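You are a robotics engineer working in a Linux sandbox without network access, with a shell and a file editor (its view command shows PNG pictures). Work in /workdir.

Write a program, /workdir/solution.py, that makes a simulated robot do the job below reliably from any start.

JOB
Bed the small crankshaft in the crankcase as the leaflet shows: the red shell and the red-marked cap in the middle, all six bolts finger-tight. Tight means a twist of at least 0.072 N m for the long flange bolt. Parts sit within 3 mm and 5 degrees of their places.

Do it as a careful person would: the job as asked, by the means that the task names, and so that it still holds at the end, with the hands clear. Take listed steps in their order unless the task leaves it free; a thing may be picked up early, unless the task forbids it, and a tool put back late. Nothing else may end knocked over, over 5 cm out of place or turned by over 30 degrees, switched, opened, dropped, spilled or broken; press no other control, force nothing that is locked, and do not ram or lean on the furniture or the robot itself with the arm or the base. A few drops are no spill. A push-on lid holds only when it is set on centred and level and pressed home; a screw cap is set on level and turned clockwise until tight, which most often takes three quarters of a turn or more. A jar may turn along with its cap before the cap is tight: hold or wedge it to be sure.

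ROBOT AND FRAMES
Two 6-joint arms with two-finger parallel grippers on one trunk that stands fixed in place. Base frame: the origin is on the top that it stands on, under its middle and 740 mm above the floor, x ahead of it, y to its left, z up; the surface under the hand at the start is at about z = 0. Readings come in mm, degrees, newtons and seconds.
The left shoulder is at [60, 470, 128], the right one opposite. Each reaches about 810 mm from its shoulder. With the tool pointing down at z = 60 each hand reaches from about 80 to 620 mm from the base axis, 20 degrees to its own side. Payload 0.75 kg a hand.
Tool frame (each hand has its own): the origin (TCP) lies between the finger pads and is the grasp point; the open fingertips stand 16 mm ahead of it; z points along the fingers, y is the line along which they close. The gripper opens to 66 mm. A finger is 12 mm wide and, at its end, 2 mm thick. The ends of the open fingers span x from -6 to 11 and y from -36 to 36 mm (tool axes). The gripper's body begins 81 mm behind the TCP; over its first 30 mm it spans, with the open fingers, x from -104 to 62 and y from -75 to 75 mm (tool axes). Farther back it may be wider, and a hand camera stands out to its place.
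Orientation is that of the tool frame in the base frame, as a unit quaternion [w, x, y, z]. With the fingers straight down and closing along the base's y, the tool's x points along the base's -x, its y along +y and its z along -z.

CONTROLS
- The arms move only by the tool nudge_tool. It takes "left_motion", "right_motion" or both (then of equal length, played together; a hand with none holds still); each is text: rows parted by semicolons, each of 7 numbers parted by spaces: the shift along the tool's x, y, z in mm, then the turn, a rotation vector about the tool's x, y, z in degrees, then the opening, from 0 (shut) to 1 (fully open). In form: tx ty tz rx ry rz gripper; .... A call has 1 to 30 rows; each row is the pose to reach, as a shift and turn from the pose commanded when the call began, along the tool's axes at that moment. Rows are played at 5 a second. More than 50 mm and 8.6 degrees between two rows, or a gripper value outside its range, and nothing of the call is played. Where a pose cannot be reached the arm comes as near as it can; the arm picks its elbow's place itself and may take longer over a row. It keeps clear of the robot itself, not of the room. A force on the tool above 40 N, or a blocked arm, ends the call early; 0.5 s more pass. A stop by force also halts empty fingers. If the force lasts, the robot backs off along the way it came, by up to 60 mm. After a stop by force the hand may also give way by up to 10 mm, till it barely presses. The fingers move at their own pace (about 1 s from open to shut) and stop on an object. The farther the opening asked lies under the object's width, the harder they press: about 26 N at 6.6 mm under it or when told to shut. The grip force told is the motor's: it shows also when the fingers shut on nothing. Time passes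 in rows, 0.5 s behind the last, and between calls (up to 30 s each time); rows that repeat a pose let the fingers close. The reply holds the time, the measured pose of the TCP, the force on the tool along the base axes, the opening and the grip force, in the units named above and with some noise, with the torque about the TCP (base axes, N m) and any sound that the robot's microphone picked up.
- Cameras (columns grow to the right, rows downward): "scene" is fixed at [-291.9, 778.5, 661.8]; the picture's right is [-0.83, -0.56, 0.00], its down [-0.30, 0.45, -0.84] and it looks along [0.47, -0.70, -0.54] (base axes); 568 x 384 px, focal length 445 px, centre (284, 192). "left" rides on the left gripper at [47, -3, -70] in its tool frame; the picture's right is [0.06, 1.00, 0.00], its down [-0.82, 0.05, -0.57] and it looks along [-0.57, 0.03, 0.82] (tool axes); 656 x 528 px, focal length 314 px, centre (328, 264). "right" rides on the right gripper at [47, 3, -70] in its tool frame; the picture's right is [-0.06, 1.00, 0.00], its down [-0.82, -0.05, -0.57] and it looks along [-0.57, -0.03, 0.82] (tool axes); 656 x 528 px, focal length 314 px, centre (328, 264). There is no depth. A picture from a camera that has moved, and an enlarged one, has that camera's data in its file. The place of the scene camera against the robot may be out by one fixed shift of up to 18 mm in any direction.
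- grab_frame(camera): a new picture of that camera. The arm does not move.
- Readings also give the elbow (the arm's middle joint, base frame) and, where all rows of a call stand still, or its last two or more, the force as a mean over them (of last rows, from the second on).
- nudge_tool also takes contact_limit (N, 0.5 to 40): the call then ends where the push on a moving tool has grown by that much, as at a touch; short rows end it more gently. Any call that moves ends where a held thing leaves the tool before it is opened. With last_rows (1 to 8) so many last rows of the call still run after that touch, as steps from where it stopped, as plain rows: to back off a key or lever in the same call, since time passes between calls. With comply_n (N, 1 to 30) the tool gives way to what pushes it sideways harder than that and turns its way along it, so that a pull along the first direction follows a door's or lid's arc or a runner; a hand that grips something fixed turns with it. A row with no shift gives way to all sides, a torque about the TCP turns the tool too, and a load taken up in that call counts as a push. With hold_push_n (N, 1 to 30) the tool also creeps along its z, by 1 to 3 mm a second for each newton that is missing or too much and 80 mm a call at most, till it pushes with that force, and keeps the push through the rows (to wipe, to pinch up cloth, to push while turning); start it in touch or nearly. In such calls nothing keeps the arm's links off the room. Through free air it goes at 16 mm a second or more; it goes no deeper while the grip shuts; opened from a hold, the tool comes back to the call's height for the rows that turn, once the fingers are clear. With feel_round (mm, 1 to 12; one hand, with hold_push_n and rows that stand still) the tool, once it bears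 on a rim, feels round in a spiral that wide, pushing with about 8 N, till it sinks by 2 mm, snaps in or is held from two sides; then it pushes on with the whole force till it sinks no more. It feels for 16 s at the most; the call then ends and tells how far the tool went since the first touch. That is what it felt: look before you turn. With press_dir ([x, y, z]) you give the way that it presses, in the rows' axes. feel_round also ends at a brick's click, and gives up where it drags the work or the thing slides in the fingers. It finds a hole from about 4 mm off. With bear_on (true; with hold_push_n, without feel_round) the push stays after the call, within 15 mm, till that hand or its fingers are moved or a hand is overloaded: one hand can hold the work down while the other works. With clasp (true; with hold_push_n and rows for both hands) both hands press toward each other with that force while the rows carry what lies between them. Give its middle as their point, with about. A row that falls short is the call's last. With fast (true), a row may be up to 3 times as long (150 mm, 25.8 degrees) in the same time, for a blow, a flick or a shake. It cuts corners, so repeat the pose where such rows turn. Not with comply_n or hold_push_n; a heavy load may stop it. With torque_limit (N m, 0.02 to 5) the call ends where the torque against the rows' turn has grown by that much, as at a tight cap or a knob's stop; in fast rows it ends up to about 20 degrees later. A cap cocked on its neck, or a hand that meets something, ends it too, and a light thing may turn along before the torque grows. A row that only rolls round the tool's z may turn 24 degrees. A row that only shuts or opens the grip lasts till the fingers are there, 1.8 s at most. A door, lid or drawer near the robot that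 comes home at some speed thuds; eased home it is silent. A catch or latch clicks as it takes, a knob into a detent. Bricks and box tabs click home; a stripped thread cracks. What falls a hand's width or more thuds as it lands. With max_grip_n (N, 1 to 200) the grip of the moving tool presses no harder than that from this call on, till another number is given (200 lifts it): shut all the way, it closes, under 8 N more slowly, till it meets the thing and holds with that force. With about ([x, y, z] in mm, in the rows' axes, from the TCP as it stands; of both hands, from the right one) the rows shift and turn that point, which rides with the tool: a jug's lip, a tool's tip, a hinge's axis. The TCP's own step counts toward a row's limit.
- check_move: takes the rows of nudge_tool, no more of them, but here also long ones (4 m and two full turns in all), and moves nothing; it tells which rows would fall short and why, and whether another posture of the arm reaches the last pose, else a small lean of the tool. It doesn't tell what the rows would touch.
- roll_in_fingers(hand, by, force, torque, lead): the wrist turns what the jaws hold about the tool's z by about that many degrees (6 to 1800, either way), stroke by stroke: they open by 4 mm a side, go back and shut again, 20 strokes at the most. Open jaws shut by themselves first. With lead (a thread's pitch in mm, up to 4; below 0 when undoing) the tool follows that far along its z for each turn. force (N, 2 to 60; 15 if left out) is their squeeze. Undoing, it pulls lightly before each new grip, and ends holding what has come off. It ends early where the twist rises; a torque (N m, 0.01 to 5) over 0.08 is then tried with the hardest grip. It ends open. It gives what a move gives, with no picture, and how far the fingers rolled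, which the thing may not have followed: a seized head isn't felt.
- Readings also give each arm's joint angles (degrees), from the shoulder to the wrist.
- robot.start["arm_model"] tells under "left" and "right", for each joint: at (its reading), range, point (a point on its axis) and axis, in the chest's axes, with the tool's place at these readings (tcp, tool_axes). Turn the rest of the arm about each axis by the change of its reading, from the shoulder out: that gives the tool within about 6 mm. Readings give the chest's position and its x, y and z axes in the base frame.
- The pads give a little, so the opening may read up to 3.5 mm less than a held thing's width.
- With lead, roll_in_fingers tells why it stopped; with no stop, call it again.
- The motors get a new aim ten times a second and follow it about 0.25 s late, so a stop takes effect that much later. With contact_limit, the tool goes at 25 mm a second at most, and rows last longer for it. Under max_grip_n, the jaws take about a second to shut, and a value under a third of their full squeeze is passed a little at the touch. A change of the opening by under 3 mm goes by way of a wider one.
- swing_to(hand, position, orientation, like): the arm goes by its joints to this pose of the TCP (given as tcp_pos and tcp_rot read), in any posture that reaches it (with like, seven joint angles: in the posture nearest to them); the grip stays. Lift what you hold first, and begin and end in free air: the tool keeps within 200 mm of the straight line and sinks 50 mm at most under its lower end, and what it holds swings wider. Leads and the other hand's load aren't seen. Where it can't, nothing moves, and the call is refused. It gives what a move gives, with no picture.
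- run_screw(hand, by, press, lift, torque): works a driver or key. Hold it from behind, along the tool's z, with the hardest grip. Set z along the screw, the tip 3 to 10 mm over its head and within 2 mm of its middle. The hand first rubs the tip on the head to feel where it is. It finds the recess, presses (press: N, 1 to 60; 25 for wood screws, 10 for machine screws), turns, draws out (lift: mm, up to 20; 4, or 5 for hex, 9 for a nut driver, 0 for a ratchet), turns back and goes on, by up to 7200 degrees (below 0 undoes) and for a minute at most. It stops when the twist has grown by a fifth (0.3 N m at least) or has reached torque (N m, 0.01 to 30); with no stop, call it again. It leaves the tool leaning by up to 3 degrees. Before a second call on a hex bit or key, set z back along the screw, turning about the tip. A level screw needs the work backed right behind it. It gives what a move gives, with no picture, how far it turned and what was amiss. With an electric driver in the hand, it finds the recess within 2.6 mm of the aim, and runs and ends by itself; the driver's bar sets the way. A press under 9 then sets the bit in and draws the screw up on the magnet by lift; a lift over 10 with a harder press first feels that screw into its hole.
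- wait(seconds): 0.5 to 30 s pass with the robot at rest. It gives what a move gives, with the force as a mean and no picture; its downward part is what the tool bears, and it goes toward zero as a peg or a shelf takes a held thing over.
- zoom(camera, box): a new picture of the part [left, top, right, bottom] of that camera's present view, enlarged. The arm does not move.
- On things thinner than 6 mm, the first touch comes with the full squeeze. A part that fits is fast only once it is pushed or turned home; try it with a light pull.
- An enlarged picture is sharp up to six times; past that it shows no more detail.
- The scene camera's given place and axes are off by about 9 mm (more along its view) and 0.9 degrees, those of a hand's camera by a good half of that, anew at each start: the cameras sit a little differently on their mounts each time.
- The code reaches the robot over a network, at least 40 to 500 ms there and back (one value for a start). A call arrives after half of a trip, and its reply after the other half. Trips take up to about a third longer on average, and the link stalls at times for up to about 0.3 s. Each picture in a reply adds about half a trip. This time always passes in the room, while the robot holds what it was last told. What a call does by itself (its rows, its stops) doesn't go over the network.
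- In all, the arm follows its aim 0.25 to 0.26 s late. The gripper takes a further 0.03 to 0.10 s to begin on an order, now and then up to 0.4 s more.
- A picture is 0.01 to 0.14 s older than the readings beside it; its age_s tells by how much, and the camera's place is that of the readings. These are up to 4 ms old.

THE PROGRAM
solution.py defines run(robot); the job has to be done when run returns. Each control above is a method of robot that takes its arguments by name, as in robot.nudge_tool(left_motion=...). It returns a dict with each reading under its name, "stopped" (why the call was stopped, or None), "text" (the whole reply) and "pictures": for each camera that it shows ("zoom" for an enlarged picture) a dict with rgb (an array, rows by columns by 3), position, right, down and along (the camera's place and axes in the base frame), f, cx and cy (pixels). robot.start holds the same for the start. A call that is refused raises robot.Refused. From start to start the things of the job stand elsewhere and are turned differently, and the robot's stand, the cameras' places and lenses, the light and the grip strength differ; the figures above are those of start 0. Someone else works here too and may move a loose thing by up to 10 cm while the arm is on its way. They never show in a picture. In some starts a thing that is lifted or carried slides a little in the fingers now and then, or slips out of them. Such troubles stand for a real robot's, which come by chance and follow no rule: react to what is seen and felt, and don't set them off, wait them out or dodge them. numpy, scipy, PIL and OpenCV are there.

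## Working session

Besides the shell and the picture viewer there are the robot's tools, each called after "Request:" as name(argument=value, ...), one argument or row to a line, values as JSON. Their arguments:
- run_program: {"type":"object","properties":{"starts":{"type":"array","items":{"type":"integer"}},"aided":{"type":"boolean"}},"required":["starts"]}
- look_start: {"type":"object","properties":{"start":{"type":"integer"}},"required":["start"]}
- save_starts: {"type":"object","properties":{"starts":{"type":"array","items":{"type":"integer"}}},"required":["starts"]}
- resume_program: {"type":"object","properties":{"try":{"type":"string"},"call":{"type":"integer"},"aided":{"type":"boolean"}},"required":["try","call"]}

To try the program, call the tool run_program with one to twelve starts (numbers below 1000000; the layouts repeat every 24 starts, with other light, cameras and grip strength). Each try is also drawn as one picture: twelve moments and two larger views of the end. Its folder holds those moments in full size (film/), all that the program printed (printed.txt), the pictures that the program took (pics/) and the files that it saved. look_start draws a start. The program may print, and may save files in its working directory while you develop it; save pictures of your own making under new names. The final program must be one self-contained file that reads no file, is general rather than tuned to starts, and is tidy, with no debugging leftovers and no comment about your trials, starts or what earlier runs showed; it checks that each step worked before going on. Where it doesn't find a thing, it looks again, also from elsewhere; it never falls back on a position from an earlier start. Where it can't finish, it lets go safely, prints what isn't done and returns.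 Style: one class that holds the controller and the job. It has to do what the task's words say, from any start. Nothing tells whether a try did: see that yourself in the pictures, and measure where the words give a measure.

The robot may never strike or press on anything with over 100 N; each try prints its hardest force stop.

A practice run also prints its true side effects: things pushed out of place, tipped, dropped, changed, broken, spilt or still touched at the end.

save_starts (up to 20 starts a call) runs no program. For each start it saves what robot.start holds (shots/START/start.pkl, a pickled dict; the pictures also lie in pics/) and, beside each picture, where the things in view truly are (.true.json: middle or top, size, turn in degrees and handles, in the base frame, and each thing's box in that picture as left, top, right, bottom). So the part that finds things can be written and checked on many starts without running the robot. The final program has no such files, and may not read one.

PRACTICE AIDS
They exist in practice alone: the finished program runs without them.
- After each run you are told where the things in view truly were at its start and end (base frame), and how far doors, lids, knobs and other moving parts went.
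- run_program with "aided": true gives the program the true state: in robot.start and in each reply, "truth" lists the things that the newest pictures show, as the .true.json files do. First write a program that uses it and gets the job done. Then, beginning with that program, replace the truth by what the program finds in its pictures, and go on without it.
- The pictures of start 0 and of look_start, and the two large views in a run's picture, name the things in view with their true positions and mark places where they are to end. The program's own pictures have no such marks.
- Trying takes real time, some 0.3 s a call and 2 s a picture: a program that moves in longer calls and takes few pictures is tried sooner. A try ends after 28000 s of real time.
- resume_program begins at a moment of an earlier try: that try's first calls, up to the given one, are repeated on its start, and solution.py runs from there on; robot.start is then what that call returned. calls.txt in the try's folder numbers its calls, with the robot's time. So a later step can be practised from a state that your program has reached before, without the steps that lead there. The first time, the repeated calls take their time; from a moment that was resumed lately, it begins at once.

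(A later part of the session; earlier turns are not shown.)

View /workdir/view/b.png

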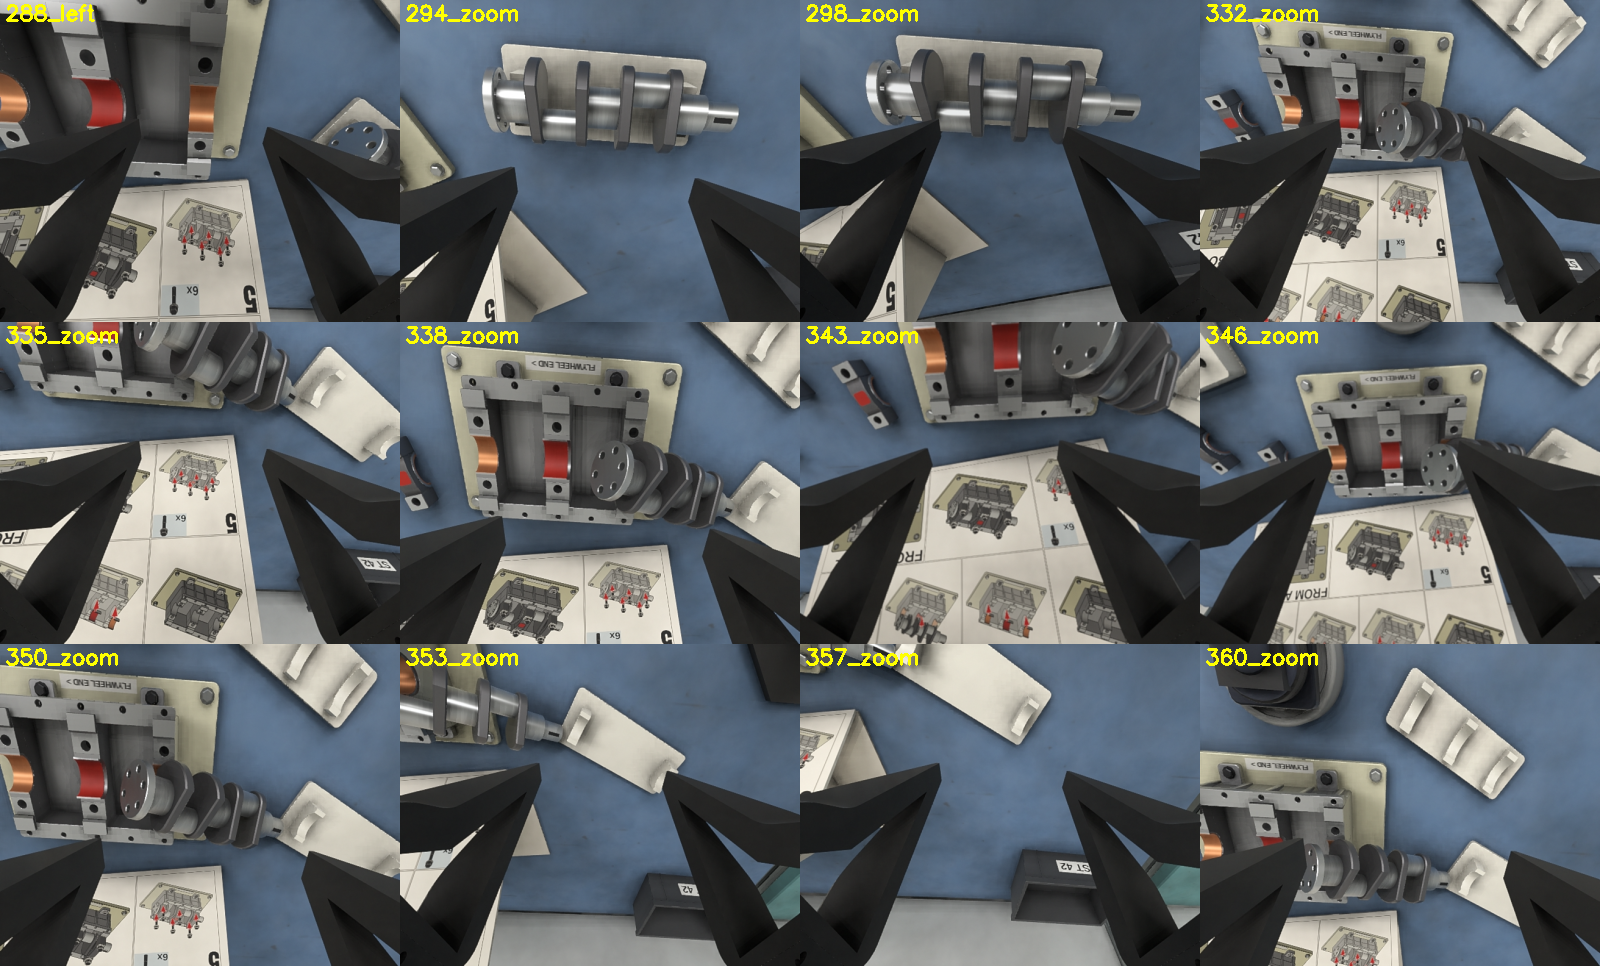

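```bash
cd /workdir && wc -l src/*.py && cat src/p8_recovery.py
```

```text
   103 src/dev_tail.py
    77 src/p1_geometry.py
   199 src/p2_edges.py
   244 src/p3_models.py
   191 src/p4_search.py
   103 src/p5_arm.py
   274 src/p6_control.py
   443 src/p7_handling.py
   251 src/p8_recovery.py
   159 src/p9_job.py
  2044 total

    # ------------------------------------------------------------ parts that have fallen

    def bodies(self, part):
        """The solids and poses of the mast and of all things but this part."""
        return [(MAST_FOOT, np.eye(4))] + [
            (SHAPES[thing["kind"]]["solids"] + BULK.get(thing["kind"], []), thing["place"])
            for thing in self.things if thing is not part]

    def obstructed(self, points, part):
        """Which of the points lie in the bench, the mast or a thing other than this part."""
        return np.any([inside(apply(inv(place), points), solids) for solids, place in self.bodies(part)]
                      + [points[:, 2] < 0], axis=0)

    def could_rest(self, part, place):
        """Whether a part at this pose would be borne by something, and be neither in a thing nor one itself."""
        in_slot = any(same_place(holder["place"] @ slot, place) for holder, slot in self.free_slots(part))
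        if in_slot and place[2, 2] > 0.7:
            return True
        model = fallen_shape(part["kind"])
        points, core = apply(place, model["edges"][:, :3]), apply(place, model["core"])
        kin = [other for other in self.things if other is not part and family(other["kind"]) == family(part["kind"])]
        return (self.obstructed(points - 4 * Z, part).any() and self.obstructed(points + 4 * Z, part).mean() < 0.08
                and all(np.linalg.norm((core - apply(other["place"], model["core"])).mean(0)) > 10 for other in kin)
                and all(np.linalg.norm((core.mean(0) - SHOULDER[hand])[:2]) > 105 for hand in HANDS))

    def free_slots(self, part):
        """The empty places for this part, each a holder and a slot in it: its own holder's, then the crankcase's."""
        holder, kin = part["holder"], [other for other in self.things if family(other["kind"]) == family(part["kind"])]
        slots = [(holder, slot) for _, slot in CONTENTS[holder["kind"]]] if holder else []
        slots += [(self.crankcase, seat) for seat in SEATS[family(part["kind"])]]
        return [(holder, slot) for holder, slot in slots
                if not any(other["in"] is holder and same_place(slot, other["slot"]) for other in kin)]

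    def screens(self, picture, part):
        """All that may hide the fallen part in this picture."""
        return [({"solids": solids}, inv(picture["camera"]) @ place) for solids, place in self.bodies(part)]

    def toward_leaflet(self, points):
        """How far points lie beyond the crankcase's middle on the leaflet's side; 0 past the leaflet's ends."""
        return apply(inv(self.case), points)[..., 0] * (np.abs(points[..., 1]) < 420)

    def guesses(self, picture, part):
        """Points where this picture may show the middle of the fallen part, the likeliest first."""
        model, screens, points = fallen_shape(part["kind"]), self.screens(picture, part), []
        found = [fit for (up, period), height in itertools.product(WAYS_UP[family(part["kind"])], model["floors"][::2])
                 for fit in scan(picture, model, period, shift(z=height + 2) @ resting(model, up), screens)]
        for share, place in sorted(found, key=lambda fit: -fit[0]):
            middle = apply(place, model["core"].mean(0))
            if (share > 0.3 and self.could_rest(part, place) and self.toward_leaflet(middle) < 230
                    and all(np.linalg.norm(middle - point) > 15 for point in points)):
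                points.append(middle)
        return points

    def ways_of_lying(self, part, point):
        """How a part may lie near a point, in a slot or not: a model, first poses and how far off they may be."""
        kind, fallen, foot = part["kind"], fallen_shape(part["kind"]), point * (1, 1, 0)
        turns = {"bolt": [turn(z=angle) for angle in range(0, 60, 10)], "cap": [turn()]}.get(
            family(kind), [turn(y=angle) for angle in range(-40, 41, 8)])
        for holder, slot in self.free_slots(part):
            if np.linalg.norm(((holder["place"] @ slot)[:3, 3] - point)[:2]) < 35:
                yield SHAPES[kind], [holder["place"] @ slot @ turned for turned in turns], 4.5
        for (up, period), height in itertools.product(WAYS_UP[family(kind)], fallen["floors"]):
            rest = shift(z=height) @ resting(fallen, up)
            rest = pose(-apply(rest, fallen["core"].mean(0)) * (1, 1, 0)) @ rest
            if self.obstructed(foot + (height - 3) * Z + grid(X, Y, 20, 10), part).any():
                yield (SHAPES[kind] if up[2] == 1 else fallen,
                       [pose(foot, rot(Z * yaw)) @ rest for yaw in range(0, period, 6)], 18)

    def recognise(self, part, pictures, point):
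        """Tries all ways of lying near a point on pictures from two sides; gives the best share of edges and pose."""
        kind, camera, fits = part["kind"], pictures[0]["camera"], [(0.0, None)]
        views = [(picture, [picture["fingers"]] + self.screens(picture, part)) for picture in pictures]
        for model, places, half in self.ways_of_lying(part, point):
            for _, start in sweep(pictures[0], model, [inv(camera) @ place for place in places],
                                  grid(camera[0, :3], camera[1, :3], half, 1.5), views[0][1][:1], 1.5):
                for spread, doubt in ((level_spread(camera @ start, 4, 0.7, 5), 0), ((4, 4, 4, 9, 9, 9), 0.07)):
                    place = camera @ fit_model(views, model, start, spread, 3.0)[0]
                    if self.could_rest(part, place) and ("cap" not in kind or place[2, 2] > -0.7
                                                         or shows_lining(pictures[1], place)):
                        shares = [self.fit(picture, model, place, [0.7] * 6, 1.5, others)[1]
                                  for picture, others in views]
                        fits.append((np.mean(shares) - doubt + 0.03 * place[2, 2], place))
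        return max(fits, key=lambda fit: fit[0])

    def examine(self, part, point):
        hand = HANDS[int(point[1] < 0)]
        across, pictures = unit(np.cross(Z, point - SHOULDER[hand])), []
        corners = point + grid(X, Y, 1, 2) * (30 + np.ptp(fallen_shape(part["kind"])["core"]))
        for aside in (-50, 50):
            above = point + aside * across
            above -= max(self.toward_leaflet(above) - 170, 0) * self.case[:3, 0]
            self.travel(hand, at_height(pointing_down(above), TRAVEL_HEIGHT))
            pictures.append(self.look(hand, corners))
        return self.recognise(part, pictures, point)

    def places_to_seek(self, part):
        """Points where a fallen part may be: where it was last, then what pictures from all over the bench suggest."""
        last = apply(part["place"], fallen_shape(part["kind"])["core"].mean(0))
        yield np.r_[last[:2], min(last[2], 10 + CASE_HEIGHT * self.obstructed(np.array([(*last[:2], 40)]), part)[0])]
        stops = [(x, y * side) for x, y in ((-60, 200), (70, 110), (200, 170), (70, 300), (250, 450))
                 for side in (-1, 1)]
        stops = sorted(stops + [(last[0] - 40, last[1] + aside) for aside in (-30, 30)],
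                       key=lambda stop: np.linalg.norm(stop - last[:2] + (40, 0)))
        slots = sorted((apply(holder["place"], slot[:3, 3]) for holder, slot in self.free_slots(part)),
                       key=lambda slot: np.linalg.norm((slot - last)[:2]))
        for index, (x, y) in enumerate(stops):
            yield from self.guesses(self.look_over(HANDS[int(y < 0)], x, y), part)[:3]
            yield from slots[index:index + 1]

    def hunt(self, part):
        """Seeks a fallen part and notes its pose."""
        share, place, tried = 0.53, None, []
        for point in self.places_to_seek(part):
            if all(np.linalg.norm((point - earlier)[:2]) > 8 for earlier in tried):
                tried.append(point)
                share, place = max((share, place), self.examine(part, point), key=lambda fit: fit[0])
            if share > 0.66 - 0.01 * min(len(tried), 8):
                break
        if place is None:
            raise RuntimeError(f"a {part['kind']} that slipped from the fingers was not found again")
        part["place"] = place @ turn(z=heading(place[2, :2])) if part["kind"] == "bolt" else place

    def stands_ready(self, part):
        """Whether a part stands as it can be taken: upright on the bench, in its holder or in a seat."""
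        if part["place"][2, 2] < np.cos(np.radians(9)):
            return False
        for holder, slot in self.free_slots(part):
            if same_place(holder["place"] @ slot, part["place"]):
                part.update({"in": holder, "slot": slot})
                return True
        if part["holder"] is None and part["place"][2, 3] < 3 and part["place"][2, 2] > np.cos(np.radians(4)):
            part["place"] = at_height(upright(part["place"]), 0)
            return True
        return False

    def bare_spot(self, hand, part):
        """A place beside the arm with nothing on it, nor where the hand reaches out when it leans."""
        side = SIDE[hand]
        picture = self.look_over(hand, 270, 490 * side)
        spots = [np.array((x, y * side, 0.0)) for y in (460, 490, 430) for x in (290, 320, 350)]
        area = np.vstack([grid(X, Y, 50, 10), 80 * side * Y + grid(X, 0.5 * Y, 80, 10)])

        def covered(spot):
            points = (spot + area)[np.linalg.norm((spot + area - part["place"][:3, 3])[:, :2], axis=1) > 60]
            return np.sum(clutter(picture, apply(inv(picture["camera"]), points)) == 1)
        return min(spots, key=covered)

    def regrasps(self, hand, part, spot):
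        """Ways (grip, goal, width) to bring a fallen part a step nearer to standing ready, the best first.

        At the bare spot a part is turned over by taking it with the hand leaning and rolling the wrist."""
        kind, model, away, ways = part["kind"], fallen_shape(part["kind"]), SIDE[hand] * Y, []
        same = [np.eye(4)] + [turn(z=180)] * (HANDLING[kind]["period"] == 180)

        def at_spot(up, outward):
            rest = resting(model, up)
            return pose(spot, rot(Z * (heading(away) - heading(rest[:3, :3] @ outward)))) @ rest

        for alike, (up, point, closing, width, onto) in itertools.product(same, regrips(kind)):
            place = part["place"] @ alike
            if angle_between(place[2, :3], up) > 50:
                continue
            turns = angle_between(up, onto) > 1
            steps = [(up, at_spot(up, onto if turns else np.cross(up, closing)), 5)]
            there = np.linalg.norm((place[:3, 3] - spot)[:2]) < 45 and angle_between(place[:3, :3] @ onto, away) < 35
            if part["holder"] and onto[2] == 1 and (there and kind == "bolt" or not turns):
                steps += [(onto, holder["place"] @ slot @ turn(z=yaw), 0) for holder, slot in self.free_slots(part)
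                          for yaw in range(0, 360, 20 if kind == "bolt" else HANDLING[kind]["period"])
                          if holder is part["holder"]]
            elif turns and there:
                steps += [(onto, at_spot(onto, up), 0)]
            for (top, goal, cost), sign in itertools.product(steps, (-1, 1)):
                ahead = -unit(np.cross(closing, np.cross(place[2, :3] + top, closing)))
                axes = np.stack([sign * np.cross(closing, ahead), sign * closing, ahead], axis=1)
                grip = pose(point + 2.5 * ahead, axes) @ pose(-FINGERTIP)
                if within_reach(hand, place @ grip) and within_reach(hand, goal @ grip):
                    body = np.vstack([apply(where @ grip, HAND_OUTLINE) for where in (place, goal)])
                    by_leaflet = self.toward_leaflet(body) > 115 + body[:, 2] / 2
                    risk = (10 * self.obstructed(apply(place @ grip, finger_outline(width + 10)), part).sum()
                            + by_leaflet.sum() - min(body[:, 2].min(), 40) / 40)
                    if not self.obstructed(body, part).any():
                        ways.append((cost + risk, alike @ grip, goal @ inv(alike), width))
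        return [way[1:] for way in sorted(ways, key=lambda way: way[0])]

    def transfer(self, hand, part, grip, goal, width):
        """Takes a fallen part with this grip (the tool's pose in its frame) and puts it down at the goal."""
        model = fallen_shape(part["kind"])
        self.travel(hand, shift(z=50) @ part["place"] @ grip)
        middle = apply(part["place"], model["core"].mean(0))
        picture = self.look(hand, middle + grid(X, Y, 1, 2) * np.ptp(model["core"]))
        place, share = self.fit(picture, model, part["place"], level_spread(part["place"], 3, 0.2, 3), 3.0,
                                self.occluders(picture, [part]))
        if share > 0.5:
            part["place"] = place
        if self.grasp(hand, part, part["place"] @ grip, width, 12):
            self.put_down(hand, part, goal)

    def put_down(self, hand, part, goal):
        """Sets the held part down on the bench, in its holder or in a seat, and lets go."""
        holder, width = part["holder"], self.gap(hand)
        self.travel(hand, shift(z=45) @ goal @ inv(part["held"]))
        if self.gap(hand) < 3:
            part["place"] = self.tool(hand) @ part["held"]
            return
        stowing = holder and np.linalg.norm((goal - holder["place"])[:2, 3]) < 60
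        if stowing:
            place, share = self.fit_standing(self.look(hand), holder, 4, (-2, 0, 2), 0.2)
            goal = (place if share > 0.45 else holder["place"]) @ inv(holder["place"]) @ goal
        part["place"], target = goal, goal @ inv(part["held"])
        if part["kind"] == "bolt" and goal[2, 2] > 0.9:
            if self.feel_for_hole(hand, shift(z=-6) @ target) is None:
                self.move(hand, shift(z=30) @ target, 3)
            self.let_go(hand, 27)
        else:
            self.sink(hand, target, 12, 0.8, 1.0, 6)
            self.move(hand, shift(z=1 if stowing else -1) @ target, 2)
            self.let_go(hand, width + 12, 50)
        part["held"] = None
        self.call("wait", seconds=3)

    def empty_hands(self):
        """Puts what is still held back where it was taken, and opens the fingers."""
        for hand in HANDS:
            for part in self.things:
                if part["held"] is not None and self.opening[hand] == 0 and self.gap(hand) > 4:
                    self.put_down(hand, part, part["taken at"])
            if self.opening[hand] < 1:
                self.let_go(hand, self.gap(hand) + 10, 20)
        for part in self.things:
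            part["held"] = None

    def recover(self, part):
        """Finds a part that has slipped from the fingers and sets it up to be taken again."""
        part.update({"in": None, "slot": None, "missed": 0})
        for _ in range(10):
            self.empty_hands()
            self.hunt(part)
            if self.stands_ready(part):
                return
            hand = HANDS[int(part["place"][1, 3] < 0)]
            if part["holder"]:
                hand = HANDS[int(part["holder"]["place"][1, 3] < 0)]
                self.locate(hand, part["holder"], pointing_down(part["holder"]["place"][:3, 3]))
            way = next((way for way in self.regrasps(hand, part, self.bare_spot(hand, part))[:12]
                        if self.clear(hand, part["place"] @ way[0]) and self.clear(hand, way[1] @ way[0])), None)
            if way is not None:
                self.transfer(hand, part, *way)
            elif not self.drag(hand, part):
                break
        raise RuntimeError(f"a {part['kind']} that slipped from the fingers could not be set up again")
```

```bash
cd /workdir && cat src/p7_handling.py
```

```text
    def read_flywheel_end(self):
        """Turns the crankcase's frame so that the label's arrow points along -y; tells whether it was read."""
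        for hand in sorted(HANDS, key=lambda hand: -SIDE[hand] * self.case[1, 3]):
            for side in (-1, 1):
                label = apply(self.case, (70.5 * side, 0, -62))
                vantage = (label[0] + 15 * side, label[1] + 100 * SIDE[hand], 240)
                self.travel(hand, pointing_down(vantage, -90 * SIDE[hand]))
                arrow = read_label(self.look(hand, label + grid(X, Y, 60, 120)), label)
                if arrow > 0:
                    self.case = self.case @ turn(z=180)
                    self.case_views = [(by, joints, seen @ turn(z=180)) for by, joints, seen in self.case_views]
                if arrow:
                    return True
        return False

    # ------------------------------------------------------------ knowing where things are
    # A thing has a kind, a place and may be "in" a holder or the crankcase, at its "slot" there, or "held".

    def contents(self, thing):
        return [part for part in self.things if part["in"] is thing]

    def set_place(self, thing, place):
        thing["place"] = place
        for part in self.contents(thing):
            part["place"] = place @ part["slot"]

    def add_thing(self, kind, place, holder=None, slot=None):
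        self.things.append({"kind": kind, "place": place, "holder": holder, "in": holder, "slot": slot,
                            "held": None, "missed": 0})
        return self.things[-1]

    def model_of(self, thing):
        return combine([(SHAPES[thing["kind"]], np.eye(4))]
                       + [(SHAPES[part["kind"]], part["slot"]) for part in self.contents(thing)])

    def occluders(self, picture, skip=()):
        """The fingers and the things nearby, as they hide others in this picture."""
        seen = inv(picture["camera"])
        return [picture["fingers"]] + [
            (SHAPES[thing["kind"]], seen @ thing["place"]) for thing in self.things
            if all(thing is not other for other in skip) and np.linalg.norm((seen @ thing["place"])[:3, 3]) < 330]

    def fit(self, picture, model, guess, spread, reach, others):
        """Fits a model near a guess in the base frame; gives its pose and the share of edges found."""
        place, share, count = fit_model([(picture, others)], model, inv(picture["camera"]) @ guess, spread, reach)
        return picture["camera"] @ place, share if count > 25 else 0.0

    def fit_case(self, picture):
        """The crankcase's pose as the hand that took this picture must reckon with it."""
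        place, share = self.fit(picture, CASE, self.case, (3, 3, 1, 0.4, 0.4, 0.5), 2.5,
                                self.occluders(picture, [self.crankcase]))
        return place if share > 0.5 else self.case

    def fit_standing(self, picture, thing, half, yaws, height):
        """Searches round the place of a thing that stands level, its height known to about so many mm."""
        model, seen = self.model_of(thing), inv(picture["camera"])
        others = self.occluders(picture, [thing] + self.contents(thing))
        places = [seen @ upright(thing["place"]) @ turn(z=yaw) for yaw in yaws]
        found = sweep(picture, model, places, grid(seen[:3, 0], seen[:3, 1], half, 1.5), others, 1.5)
        fits = [self.fit(picture, model, picture["camera"] @ place, (3, 3, height, 0.1, 0.1, 4), 2.0, others)
                for _, place in found]
        return max(fits, key=lambda fit: fit[1], default=(thing["place"], 0.0))

    def fit_held(self, picture, part):
        """The pose in the tool's frame of the part in the fingers, where it may have slid or swung."""
        model, seen = SHAPES[part["kind"]], inv(self.mount[picture["hand"]])
        others = [picture["fingers"]]
        unmoved = fit_model([(picture, others)], model, seen @ part["held"], (1, 0.1, 0.1, 0.1, 0.3, 0.3), 1.0)
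        aside, swings = (0.1, (0,)) if part["kind"] == "bolt" else (1.0, (0, -3, 3, -6, 6, -10, 10))
        places = [seen @ pose(FINGERTIP) @ turn(y=angle) @ pose(-FINGERTIP) @ part["held"] for angle in swings]
        found = sweep(picture, model, places, grid(aside * seen[:3, 0], seen[:3, 2], 5, 1.0), others, 1.0)
        fits = [fit_model([(picture, others)], model, place, (2 * aside, 0.3 * aside, 2, 0.5 * aside, 3, 0.5), 1.5)
                for _, place in found]
        place, share = max([unmoved] + fits, key=lambda fit: fit[1] + 0.04 * (fit is unmoved)
                           - 0.005 * np.linalg.norm(untwist(inv(unmoved[0]) @ fit[0])))[:2]
        return inv(seen) @ place, share

    def spot(self, picture, thing, least=0.5):
        """Looks for a thing anywhere on the bench in this picture and notes its place; gives how well it shows."""
        kind = thing["kind"]
        others = [other["place"] for other in self.things if other is not thing and other["place"] is not None
                  and other["kind"] in FOOTPRINTS]
        if kind not in picture:
            picture[kind] = scan(picture, self.model_of(thing), 180 if "cap" in kind else 360)
        for share, place in picture[kind]:
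            if (share > least and all(np.linalg.norm((place - other)[:2, 3]) > 15 for other in others)
                    and ("cap" not in kind or is_marked(picture, place) == (kind == "wide cap"))):
                self.set_place(thing, upright(place))
                return share
        return 0.0

    def look_over(self, hand, x, y):
        self.travel(hand, pointing_down((x, y, 290)))
        return self.look(hand, [(x + ahead, y + aside, 0) for ahead in (-57, 153) for aside in (-190, 190)])

    def survey(self, things):
        """Looks over the bench till these things are found; gives those that were not."""
        shares = np.full(len(things), 0.48)
        for thing in things:
            thing["place"] = None
        rounds = (((0, 250), (130, 250), (260, 250)), ((260, 140), (140, 130), (-60, 230), (230, 380)))
        for stops in rounds:
            for hand, (x, y) in itertools.product(HANDS, stops):
                if (shares < 0.6).any():
                    picture = self.look_over(hand, x, y * SIDE[hand])
                    for index in np.flatnonzero(shares < 0.6):
                        shares[index] = max(shares[index], self.spot(picture, things[index], shares[index]))
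            if (shares > 0.55).all():
                break
        return [thing for thing in things if thing["place"] is None]

    def locate(self, hand, thing, tool):
        """Looks from above the tool's pose at a thing on the bench; tells whether it is still about there."""
        self.travel(hand, at_height(tool, TRAVEL_HEIGHT))
        corners = grid(FOOTPRINTS[thing["kind"]][0] * X, FOOTPRINTS[thing["kind"]][1] * Y, 1.3, 2.6)
        picture = self.look(hand, apply(thing["place"], np.vstack([corners, corners + 45 * Z])))
        place, share = self.fit_standing(picture, thing, 12, (-6, -3, 0, 3, 6), 1.5)
        if share > 0.52:
            self.set_place(thing, at_height(upright(place), place[2, 3] / 2))
            shells = [part for part in self.contents(thing) if "shell" in part["kind"]]
            if any(shell["kind"] == "red shell" for shell in shells):
                reddest = max(shells, key=lambda shell: redness(picture, apply(shell["place"], -15.2 * Z)))
                for shell in shells:
                    shell["kind"] = "red shell" if shell is reddest else "copper shell"
            return True
        if not self.spot(self.look(hand), thing):
            if "cap" in thing["kind"]:
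                self.recover(thing)
            elif self.survey([thing]):
                raise RuntimeError(f"the {thing['kind']} was not found")
        return False

    # ------------------------------------------------------------ taking parts

    def grasps(self, hand, part):
        """The tool's poses in which it can take the part, the handiest first."""
        spec = HANDLING[part["kind"]]
        options = [upright(part["place"]) @ gripping((0, 0, 0), yaw) @ inv(gripping((0, 0, 0))) @ gripping(spec["tips"])
                   for yaw in np.arange(0, 360, min(spec["period"], 180))]
        return sorted((tool for tool in options if within_reach(hand, tool)), key=lambda tool: tool[0, 0])

    def is_free(self, thing, place):
        """Whether a thing could stand here without touching another."""
        half_x, half_y = FOOTPRINTS[thing["kind"]]
        points = apply(place, grid(half_x * X, half_y * Y, 1, 0.1))
        others = [(other["kind"], other["place"]) for other in self.things
                  if other is not thing and other["in"] is None and other["kind"] in FOOTPRINTS]
        return all((np.abs(apply(inv(where), points)[:, :2]) > np.add(FOOTPRINTS[kind], 4)).any(1).all()
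                   for kind, where in others + [("mast", np.eye(4))])

    def handles(self, hand, holder):
        """Poses of the tool, and openings, in which it can slide a holder over the bench."""
        outward = unit((holder["place"][:3, 3] - SHOULDER[hand]) * (1, 1, 0))
        if holder["kind"] == "bolt holder":
            bolt = max(self.contents(holder), key=lambda bolt: bolt["place"][:3, 3] @ outward)
            return [(tool, 26) for tool in self.grasps(hand, bolt)]
        far = 52 * np.sign(outward @ holder["place"][:3, 1])
        return [(holder["place"] @ gripping((0, y, 12), yaw), 56) for y in (0, far) for yaw in (-90, 90)]

    def slide(self, hand, holder, goal):
        """Slides a holder over the bench to another place; tells whether it could be taken hold of."""
        motion = goal @ inv(holder["place"])
        for tool, gap in self.handles(hand, holder):
            if self.clear(hand, tool) and self.clear(hand, motion @ tool):
                self.travel(hand, shift(z=45) @ tool)
                self.set_fingers(hand, gap)
                self.sink(hand, tool, 30, 1.0)
                self.move(hand, tool, 6)
                self.set_fingers(hand, 0)
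                if self.gap(hand) > gap - 20:
                    self.move(hand, motion @ tool, 4)
                    self.settle(hand, motion @ tool, 2.0, 2.0, 2.0, 4)
                    holder.setdefault("home", holder["place"])
                    self.set_place(holder, goal)
                self.let_go(hand, gap, 50)
                return True
        return False

    def drag(self, hand, part):
        """Draws a loose part lengthwise away from the arm's own base, under the shut fingertips."""
        model = fallen_shape(part["kind"])
        core = apply(part["place"], model["core"])
        middle, axis = core.mean(0), np.linalg.svd((core - core.mean(0)) * (1, 1, 0))[2][0]
        ways = sorted((axis, -axis), key=lambda way: way @ (SHOULDER[hand] - middle))
        for way, lean in itertools.product(ways, (10, 20, 30)):
            column = middle + 0.9 * ((core - middle) @ way).max() * way + np.arange(45, -20, -0.5)[:, None] * Z
            top = column[inside(apply(inv(part["place"]), column), model["solids"]).argmax()]
            tool = pointing_down(top - Z, heading(top - SHOULDER[hand]), lean) @ pose(-FINGERTIP)
            if not self.obstructed(core + 50 * way + 2 * Z, part).any() and self.clear(hand, tool):
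                self.travel(hand, shift(z=45) @ tool)
                self.set_fingers(hand, 0)
                self.sink(hand, tool, 8, 0.7, 1.0)
                self.move(hand, tool, 2)
                self.bear(hand, -7)
                self.move(hand, pose(45 * way) @ tool, 3)
                self.let_go(hand, 0, 50)
                part["place"] = pose(22 * way) @ part["place"]
                return True
        return False

    def make_room(self, hand, part):
        """Moves a part, or its holder, away from the arm's own base till the fingers can get at it."""
        holder = part["in"]
        if holder is None:
            return self.drag(hand, part)
        outward = heading(part["place"][:3, 3] - SHOULDER[hand])
        yaws = (0, -20, 20) if holder["kind"] == "shell holder" else (0,)
        for length, yaw, swerve in itertools.product((15, 30, 45, 60, 75), yaws, (0, 20, -20, 40, -40)):
            step = rot(Z * (outward + swerve)) @ X
            halfway, nearly, goal = (pose(way * step) @ holder["place"] @ turn(z=yaw * share)
                                     for way, share in ((length / 2, 0.5), (length - 7, 1), (length, 1)))
            if (self.is_free(holder, halfway) and self.is_free(holder, goal)
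                    and any(self.clear(hand, nearly @ inv(holder["place"]) @ tool)
                            for tool in self.grasps(hand, part))):
                return self.slide(hand, holder, goal)
        return False

    def put_back(self, holder):
        """Slides a holder back where it stood, if it had to be moved far."""
        hand, home = HANDS[int(holder["place"][1, 3] < 0)], holder.get("home", holder["place"])
        for _ in range(3):
            away = untwist(inv(home) @ holder["place"])
            if np.linalg.norm(away[:2]) < 25 and abs(away[5]) < 15:
                return
            if self.locate(hand, holder, pointing_down(holder["place"][:3, 3])) and self.is_free(holder, home):
                self.slide(hand, holder, at_height(home, holder["place"][2, 3]))

    def holds(self, hand, width):
        return abs(self.gap(hand) - width) < 2.5

    def sink(self, hand, target, height, across, angle=0.5, pace=4.0, tries=30):
        """Goes to a height above the target and comes to rest exactly there."""
        target = leaned(hand, shift(z=height) @ target)
        return self.move(hand, target, pace) and self.settle(hand, target, across, 1.0, angle, tries)

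    def take(self, hand, part):
        """Takes a part from the bench, its holder or the crankcase and lifts it; tells whether it is held."""
        spec, seated = HANDLING[part["kind"]], part["in"] is self.crankcase
        self.set_fingers(hand, FULL_GAP)
        if not seated and not self.locate(hand, part["in"] or part, self.grasps(hand, part)[0]):
            return False
        tool = next((tool for tool in self.grasps(hand, part) if self.clear(hand, tool)), None)
        if tool is None:
            if seated or not self.make_room(hand, part):
                raise RuntimeError(f"the {part['kind']} lies where the fingers cannot get at it")
            return False
        self.travel(hand, shift(z=18 if part["kind"] == "bolt" else 45) @ tool)
        picture = self.look(hand, apply(part["place"], grid(X, Y, 1, 2) * (100 if spec["weight"] > 5 else 50)))
        yaws = range(-30, 30, 10) if part["kind"] == "bolt" else (-3, 0, 3)
        place, share = self.fit_standing(picture, part, 4, yaws, 0.1)
        part["missed"] = part["missed"] + 1 if share < 0.5 else 0
        if part["missed"] > 1:
            self.recover(part)
        if share < 0.5:
            return False
        part["place"] = upright(place)
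        tool = min(self.grasps(hand, part), key=lambda option: np.linalg.norm(pose_error(option, tool)[3:]))
        if part["kind"] == "bolt":
            # The slightest clockwise turn would catch its thread, so the fingers turn it the other way as they shut.
            tool = tool @ turn(z=-4 * seated)
            part["place"] = tool @ inv(gripping(spec["tips"]))
        return self.grasp(hand, part, tool, spec["width"], spec["room"] if seated else 14)

    def grasp(self, hand, part, tool, width, room):
        """Comes down on a part, shuts the fingers at this pose and lifts it; tells whether it is held."""
        self.set_fingers(hand, width + room)
        self.sink(hand, tool, 16, 0.6, 0.8, 8)
        if self.move(hand, tool, 4) and self.tool(hand)[2, 3] < tool[2, 3] + 4:
            self.settle(hand, tool, 0.4, 0.5, 0.6)
        miss = untwist(inv(tool) @ self.tool(hand)) * (1, 0, 1, 0, 1, 0)
        held = inv(tool @ twist(miss)) @ part["place"]
        if np.linalg.norm(miss[:3]) < 2.5:
            self.set_fingers(hand, 0)
        if not self.holds(hand, width):
            self.let_go(hand, width + room)
            return False
        part.update({"in": None, "slot": None, "held": held, "taken at": part["place"]})
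        self.bear(hand, HANDLING[part["kind"]]["weight"])
        self.move(hand, leaned(hand, shift(z=42) @ tool), 5)
        return self.holds(hand, width)

    def let_go(self, hand, gap, rise=40):
        self.bear(hand, 0)
        self.set_fingers(hand, gap)
        self.move(hand, leaned(hand, shift(z=rise) @ self.tool(hand)), 8)
        self.set_fingers(hand, FULL_GAP)

    # ------------------------------------------------------------ setting parts in

    def approach(self, hand, part, seat, held):
        """Whether the tool reaches a seat, and the seat turned, as the part allows, the handiest way round."""
        spec = HANDLING[part["kind"]]
        options = [(turned, shift(z=spec["hover"] - 5) @ self.case @ turned @ inv(held))
                   for turned in (seat @ turn(z=yaw) for yaw in range(0, 360, spec["period"]))]
        turned, tool = min(options, key=lambda option: option[1][0, 0] - 0.5 * within_reach(hand, option[1]))
        return "shell" in part["kind"] or within_reach(hand, tool), turned

    def check_hold(self, picture, part):
        held, share = self.fit_held(picture, part)
        if share > 0.45:
            part["held"] = held

    def sight(self, hand, part, seat):
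        """Looks at the held part and the crankcase; gives the tool's pose that seats the part."""
        picture = self.look(hand)
        if part["kind"] != "bolt":
            self.check_hold(picture, part)
        part["place"] = picture["tool"] @ part["held"]
        return self.fit_case(picture) @ seat @ inv(part["held"])

    def lower(self, hand, part, target, *steps):
        """Sinks the held part toward the target in steps, each as sink takes it; tells whether it is still held."""
        width = HANDLING[part["kind"]]["width"]
        for step in steps:
            if self.holds(hand, width):
                self.sink(hand, target, *step)
        return self.holds(hand, width)

    def lay_shell(self, hand, part, seat, target):
        """Lets the shell slip in from just above its saddle, then squeezes it flush with the saddle's wall."""
        width, saddle = HANDLING[part["kind"]]["width"], target @ part["held"]
        above = max(1.5, saddle[2, 3] - 15.3 - apply(target, FINGERTIP)[2])
        if self.lower(hand, part, target, (above + 8, 0.35, 0.5, 6)):
            self.move(hand, leaned(hand, shift(z=above) @ target), 3)
        self.set_fingers(hand, width + 8)
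        way_round = 180 * (saddle[:3, 0] @ target[:3, 0] > 0)
        self.move(hand, leaned(hand, upright(saddle) @ gripping((0, 0, -20), way_round)), 3)
        self.set_fingers(hand, 0)
        self.let_go(hand, width + 10, 48)
        return True

    def lay_crankshaft(self, hand, part, seat, target):
        if self.lower(hand, part, target, (33, (0.5, 0.4), 0.3)):
            self.move(hand, shift(z=10) @ target, 4)
            target = self.sight(hand, part, seat)
        if self.lower(hand, part, target, *[(height, (0.15, 0.8), (0.4, 0.6, 0.15), 3) for height in (6, 3)]):
            self.move(hand, shift(z=-2) @ target, 2)
        self.let_go(hand, 52, 45)
        return True

    def lay_cap(self, hand, part, seat, target):
        if self.lower(hand, part, target, (30, (0.6, 0.4), 0.4), (7, (0.4, 0.3), 0.4), (2, (0.5, 0.25), 0.4, 2)):
            self.move(hand, shift(z=-1) @ target, 2)
            self.bear(hand, -8)
            self.bear(hand, 0)
            self.settle(hand, at_height(target, self.tool(hand)[2, 3]), (0.8, 0.25), 1.5, 1.0, 6)
        self.let_go(hand, HANDLING[part["kind"]]["width"] + 6)
        return True

    def feel_for_hole(self, hand, target):
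        """Dips the held bolt into a hole near the target; gives the target that is right, or None."""
        for along, aside in ((0, 0), (1.5, 0), (-1.5, 0), (0, 1.3), (0, -1.3), (3, 0), (-3, 0)):
            trial = pose(along * unit(target[:3, 0] * (1, 1, 0)) + aside * target[:3, 1]) @ target
            self.sink(hand, trial, 34, 0.35, 0.35, tries=12)
            self.move(hand, shift(z=24) @ trial, 3)
            if self.tool(hand)[2, 3] < target[2, 3] + 28:
                return trial
        self.move(hand, leaned(hand, shift(z=39) @ target), 4)
        return None

    def lay_bolt(self, hand, part, seat, target):
        """Finds the hole, then lowers the bolt onto its thread."""
        target = self.feel_for_hole(hand, target)
        if target is None:
            return False
        if self.holds(hand, HANDLING["bolt"]["width"]):
            self.move(hand, shift(z=7) @ target, 4)
            if self.tool(hand)[2, 3] > target[2, 3] + 14:
                self.move(hand, leaned(hand, shift(z=39) @ target), 4)
                return False
            self.settle(hand, shift(z=7) @ target, 0.5, 1.5, 0.5, 4)
            self.move(hand, shift(z=0.5) @ target, 2)
        self.let_go(hand, 23, 20)
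        return True

    def set_in(self, hand, part, seat):
        """Carries the held part to a seat (crankcase's frame), lowers it in and lets go; tells whether it did."""
        spec, lay = HANDLING[part["kind"]], getattr(self, "lay_" + family(part["kind"]))
        seat = self.approach(hand, part, seat, part["held"])[1]
        beside = pointing_down((130, self.case[1, 3] + 190 * SIDE[hand], TRAVEL_HEIGHT))
        for _ in range(3):
            # A dark bolt shows well only with the bench behind it.
            if part["kind"] == "bolt" and self.travel(hand, beside):
                self.check_hold(self.look(hand, apply(self.tool(hand) @ part["held"], (-50 * Z, 25 * Z))), part)
            if self.holds(hand, spec["width"]):
                self.travel(hand, shift(z=spec["hover"]) @ self.case @ seat @ inv(part["held"]))
            if not self.holds(hand, spec["width"]):
                return False
            if lay(hand, part, seat, self.sight(hand, part, seat)):
                part.update({"in": self.crankcase, "slot": seat, "held": None, "place": self.case @ seat})
                return True
        return False

    def inspect(self, hand, part):
        """Measures a part in the crankcase; gives its error (mm, degrees) in its slot, or None if it does not show."""
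        rolls = [turn(y=angle) for angle in range(-40, 41, 10)]
        heads = [shift(z=height) @ turn(z=angle) for angle in (-20, 0, 20) for height in (0, 2, 4, 6, -2)]
        spread, starts = {"shell": ((0.2, 1, 0.2, 0.3, 8, 0.3), rolls),
                          "crankshaft": ((0.5, 1, 0.5, 0.3, 8, 0.3), rolls[2:-2]),
                          "cap": ((1, 1, 0.2, 0.5, 1, 1), [shift(z=height) for height in (0, 2, 4)]),
                          "bolt": ((0.5, 0.5, 0.5, 0.2, 0.2, 8), heads)}[family(part["kind"])]
        for yaw in (None, -30, 5):
            if yaw is not None:
                self.travel(hand, gripping(apply(self.case @ part["slot"], 60 * Z), yaw * SIDE[hand]))
            picture = self.look(hand)
            seat, others = self.fit_case(picture) @ part["slot"], self.occluders(picture, [part])
            fits = [self.fit(picture, SHAPES[part["kind"]], seat @ start, spread, 1.5, others) for start in starts]
            doubt = (0.02, 0.02, 0.02, 0, 0.002, 0)
            place, share = max(fits, key=lambda fit: fit[1] - np.linalg.norm(untwist(inv(seat) @ fit[0]) * doubt))
            if share > 0.48:
                part["place"] = self.case @ part["slot"] @ inv(seat) @ place
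                return untwist(inv(seat) @ place)
        return None

    def level(self, hand, part, roll):
        """Presses a shell's raised rim down with the shut fingertips, or both pins of the crankshaft with open ones."""
        point, yaw, gap = {"shell": ((-18.5 * np.sign(roll), 0, -0.3), 0, 0),
                           "crankshaft": ((0, 0, 10.3), 27, FULL_GAP)}[family(part["kind"])]
        target = gripping(apply(self.case @ part["slot"], point), wrap(heading(self.case[:3, 0]), 180) + yaw)
        self.set_fingers(hand, gap)
        self.sink(hand, target, 22, 0.6, 0.3, 8)
        self.move(hand, leaned(hand, target), 2)
        self.settle(hand, leaned(hand, target), 1.5, 0.5, 1.0, 6)
        self.let_go(hand, gap, 40)

    def true_up(self, hand, part):
        """Levels a part in the crankcase if it has rolled; gives the error that is left, as inspect does."""
        most_roll = {"shell": 7.5, "crankshaft": 2.5}.get(family(part["kind"]), np.inf)
        for tries_left in (3, 2, 1, 0):
            error = self.inspect(hand, part)
            if error is None or abs(error[4]) < most_roll or not tries_left:
                return error
            self.level(hand, part, error[4])

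    def sits(self, hand, part):
        """Whether a part lies right in its slot in the crankcase; one that is gone is sought."""
        error = self.true_up(hand, part)
        if error is None:
            self.recover(part)
            return False
        limits = (2, 2, 2.5 if part["kind"] == "bolt" else 1.6, 3, 4.5)
        return "shell" in part["kind"] or (np.abs(error[:5]) < limits).all()
```

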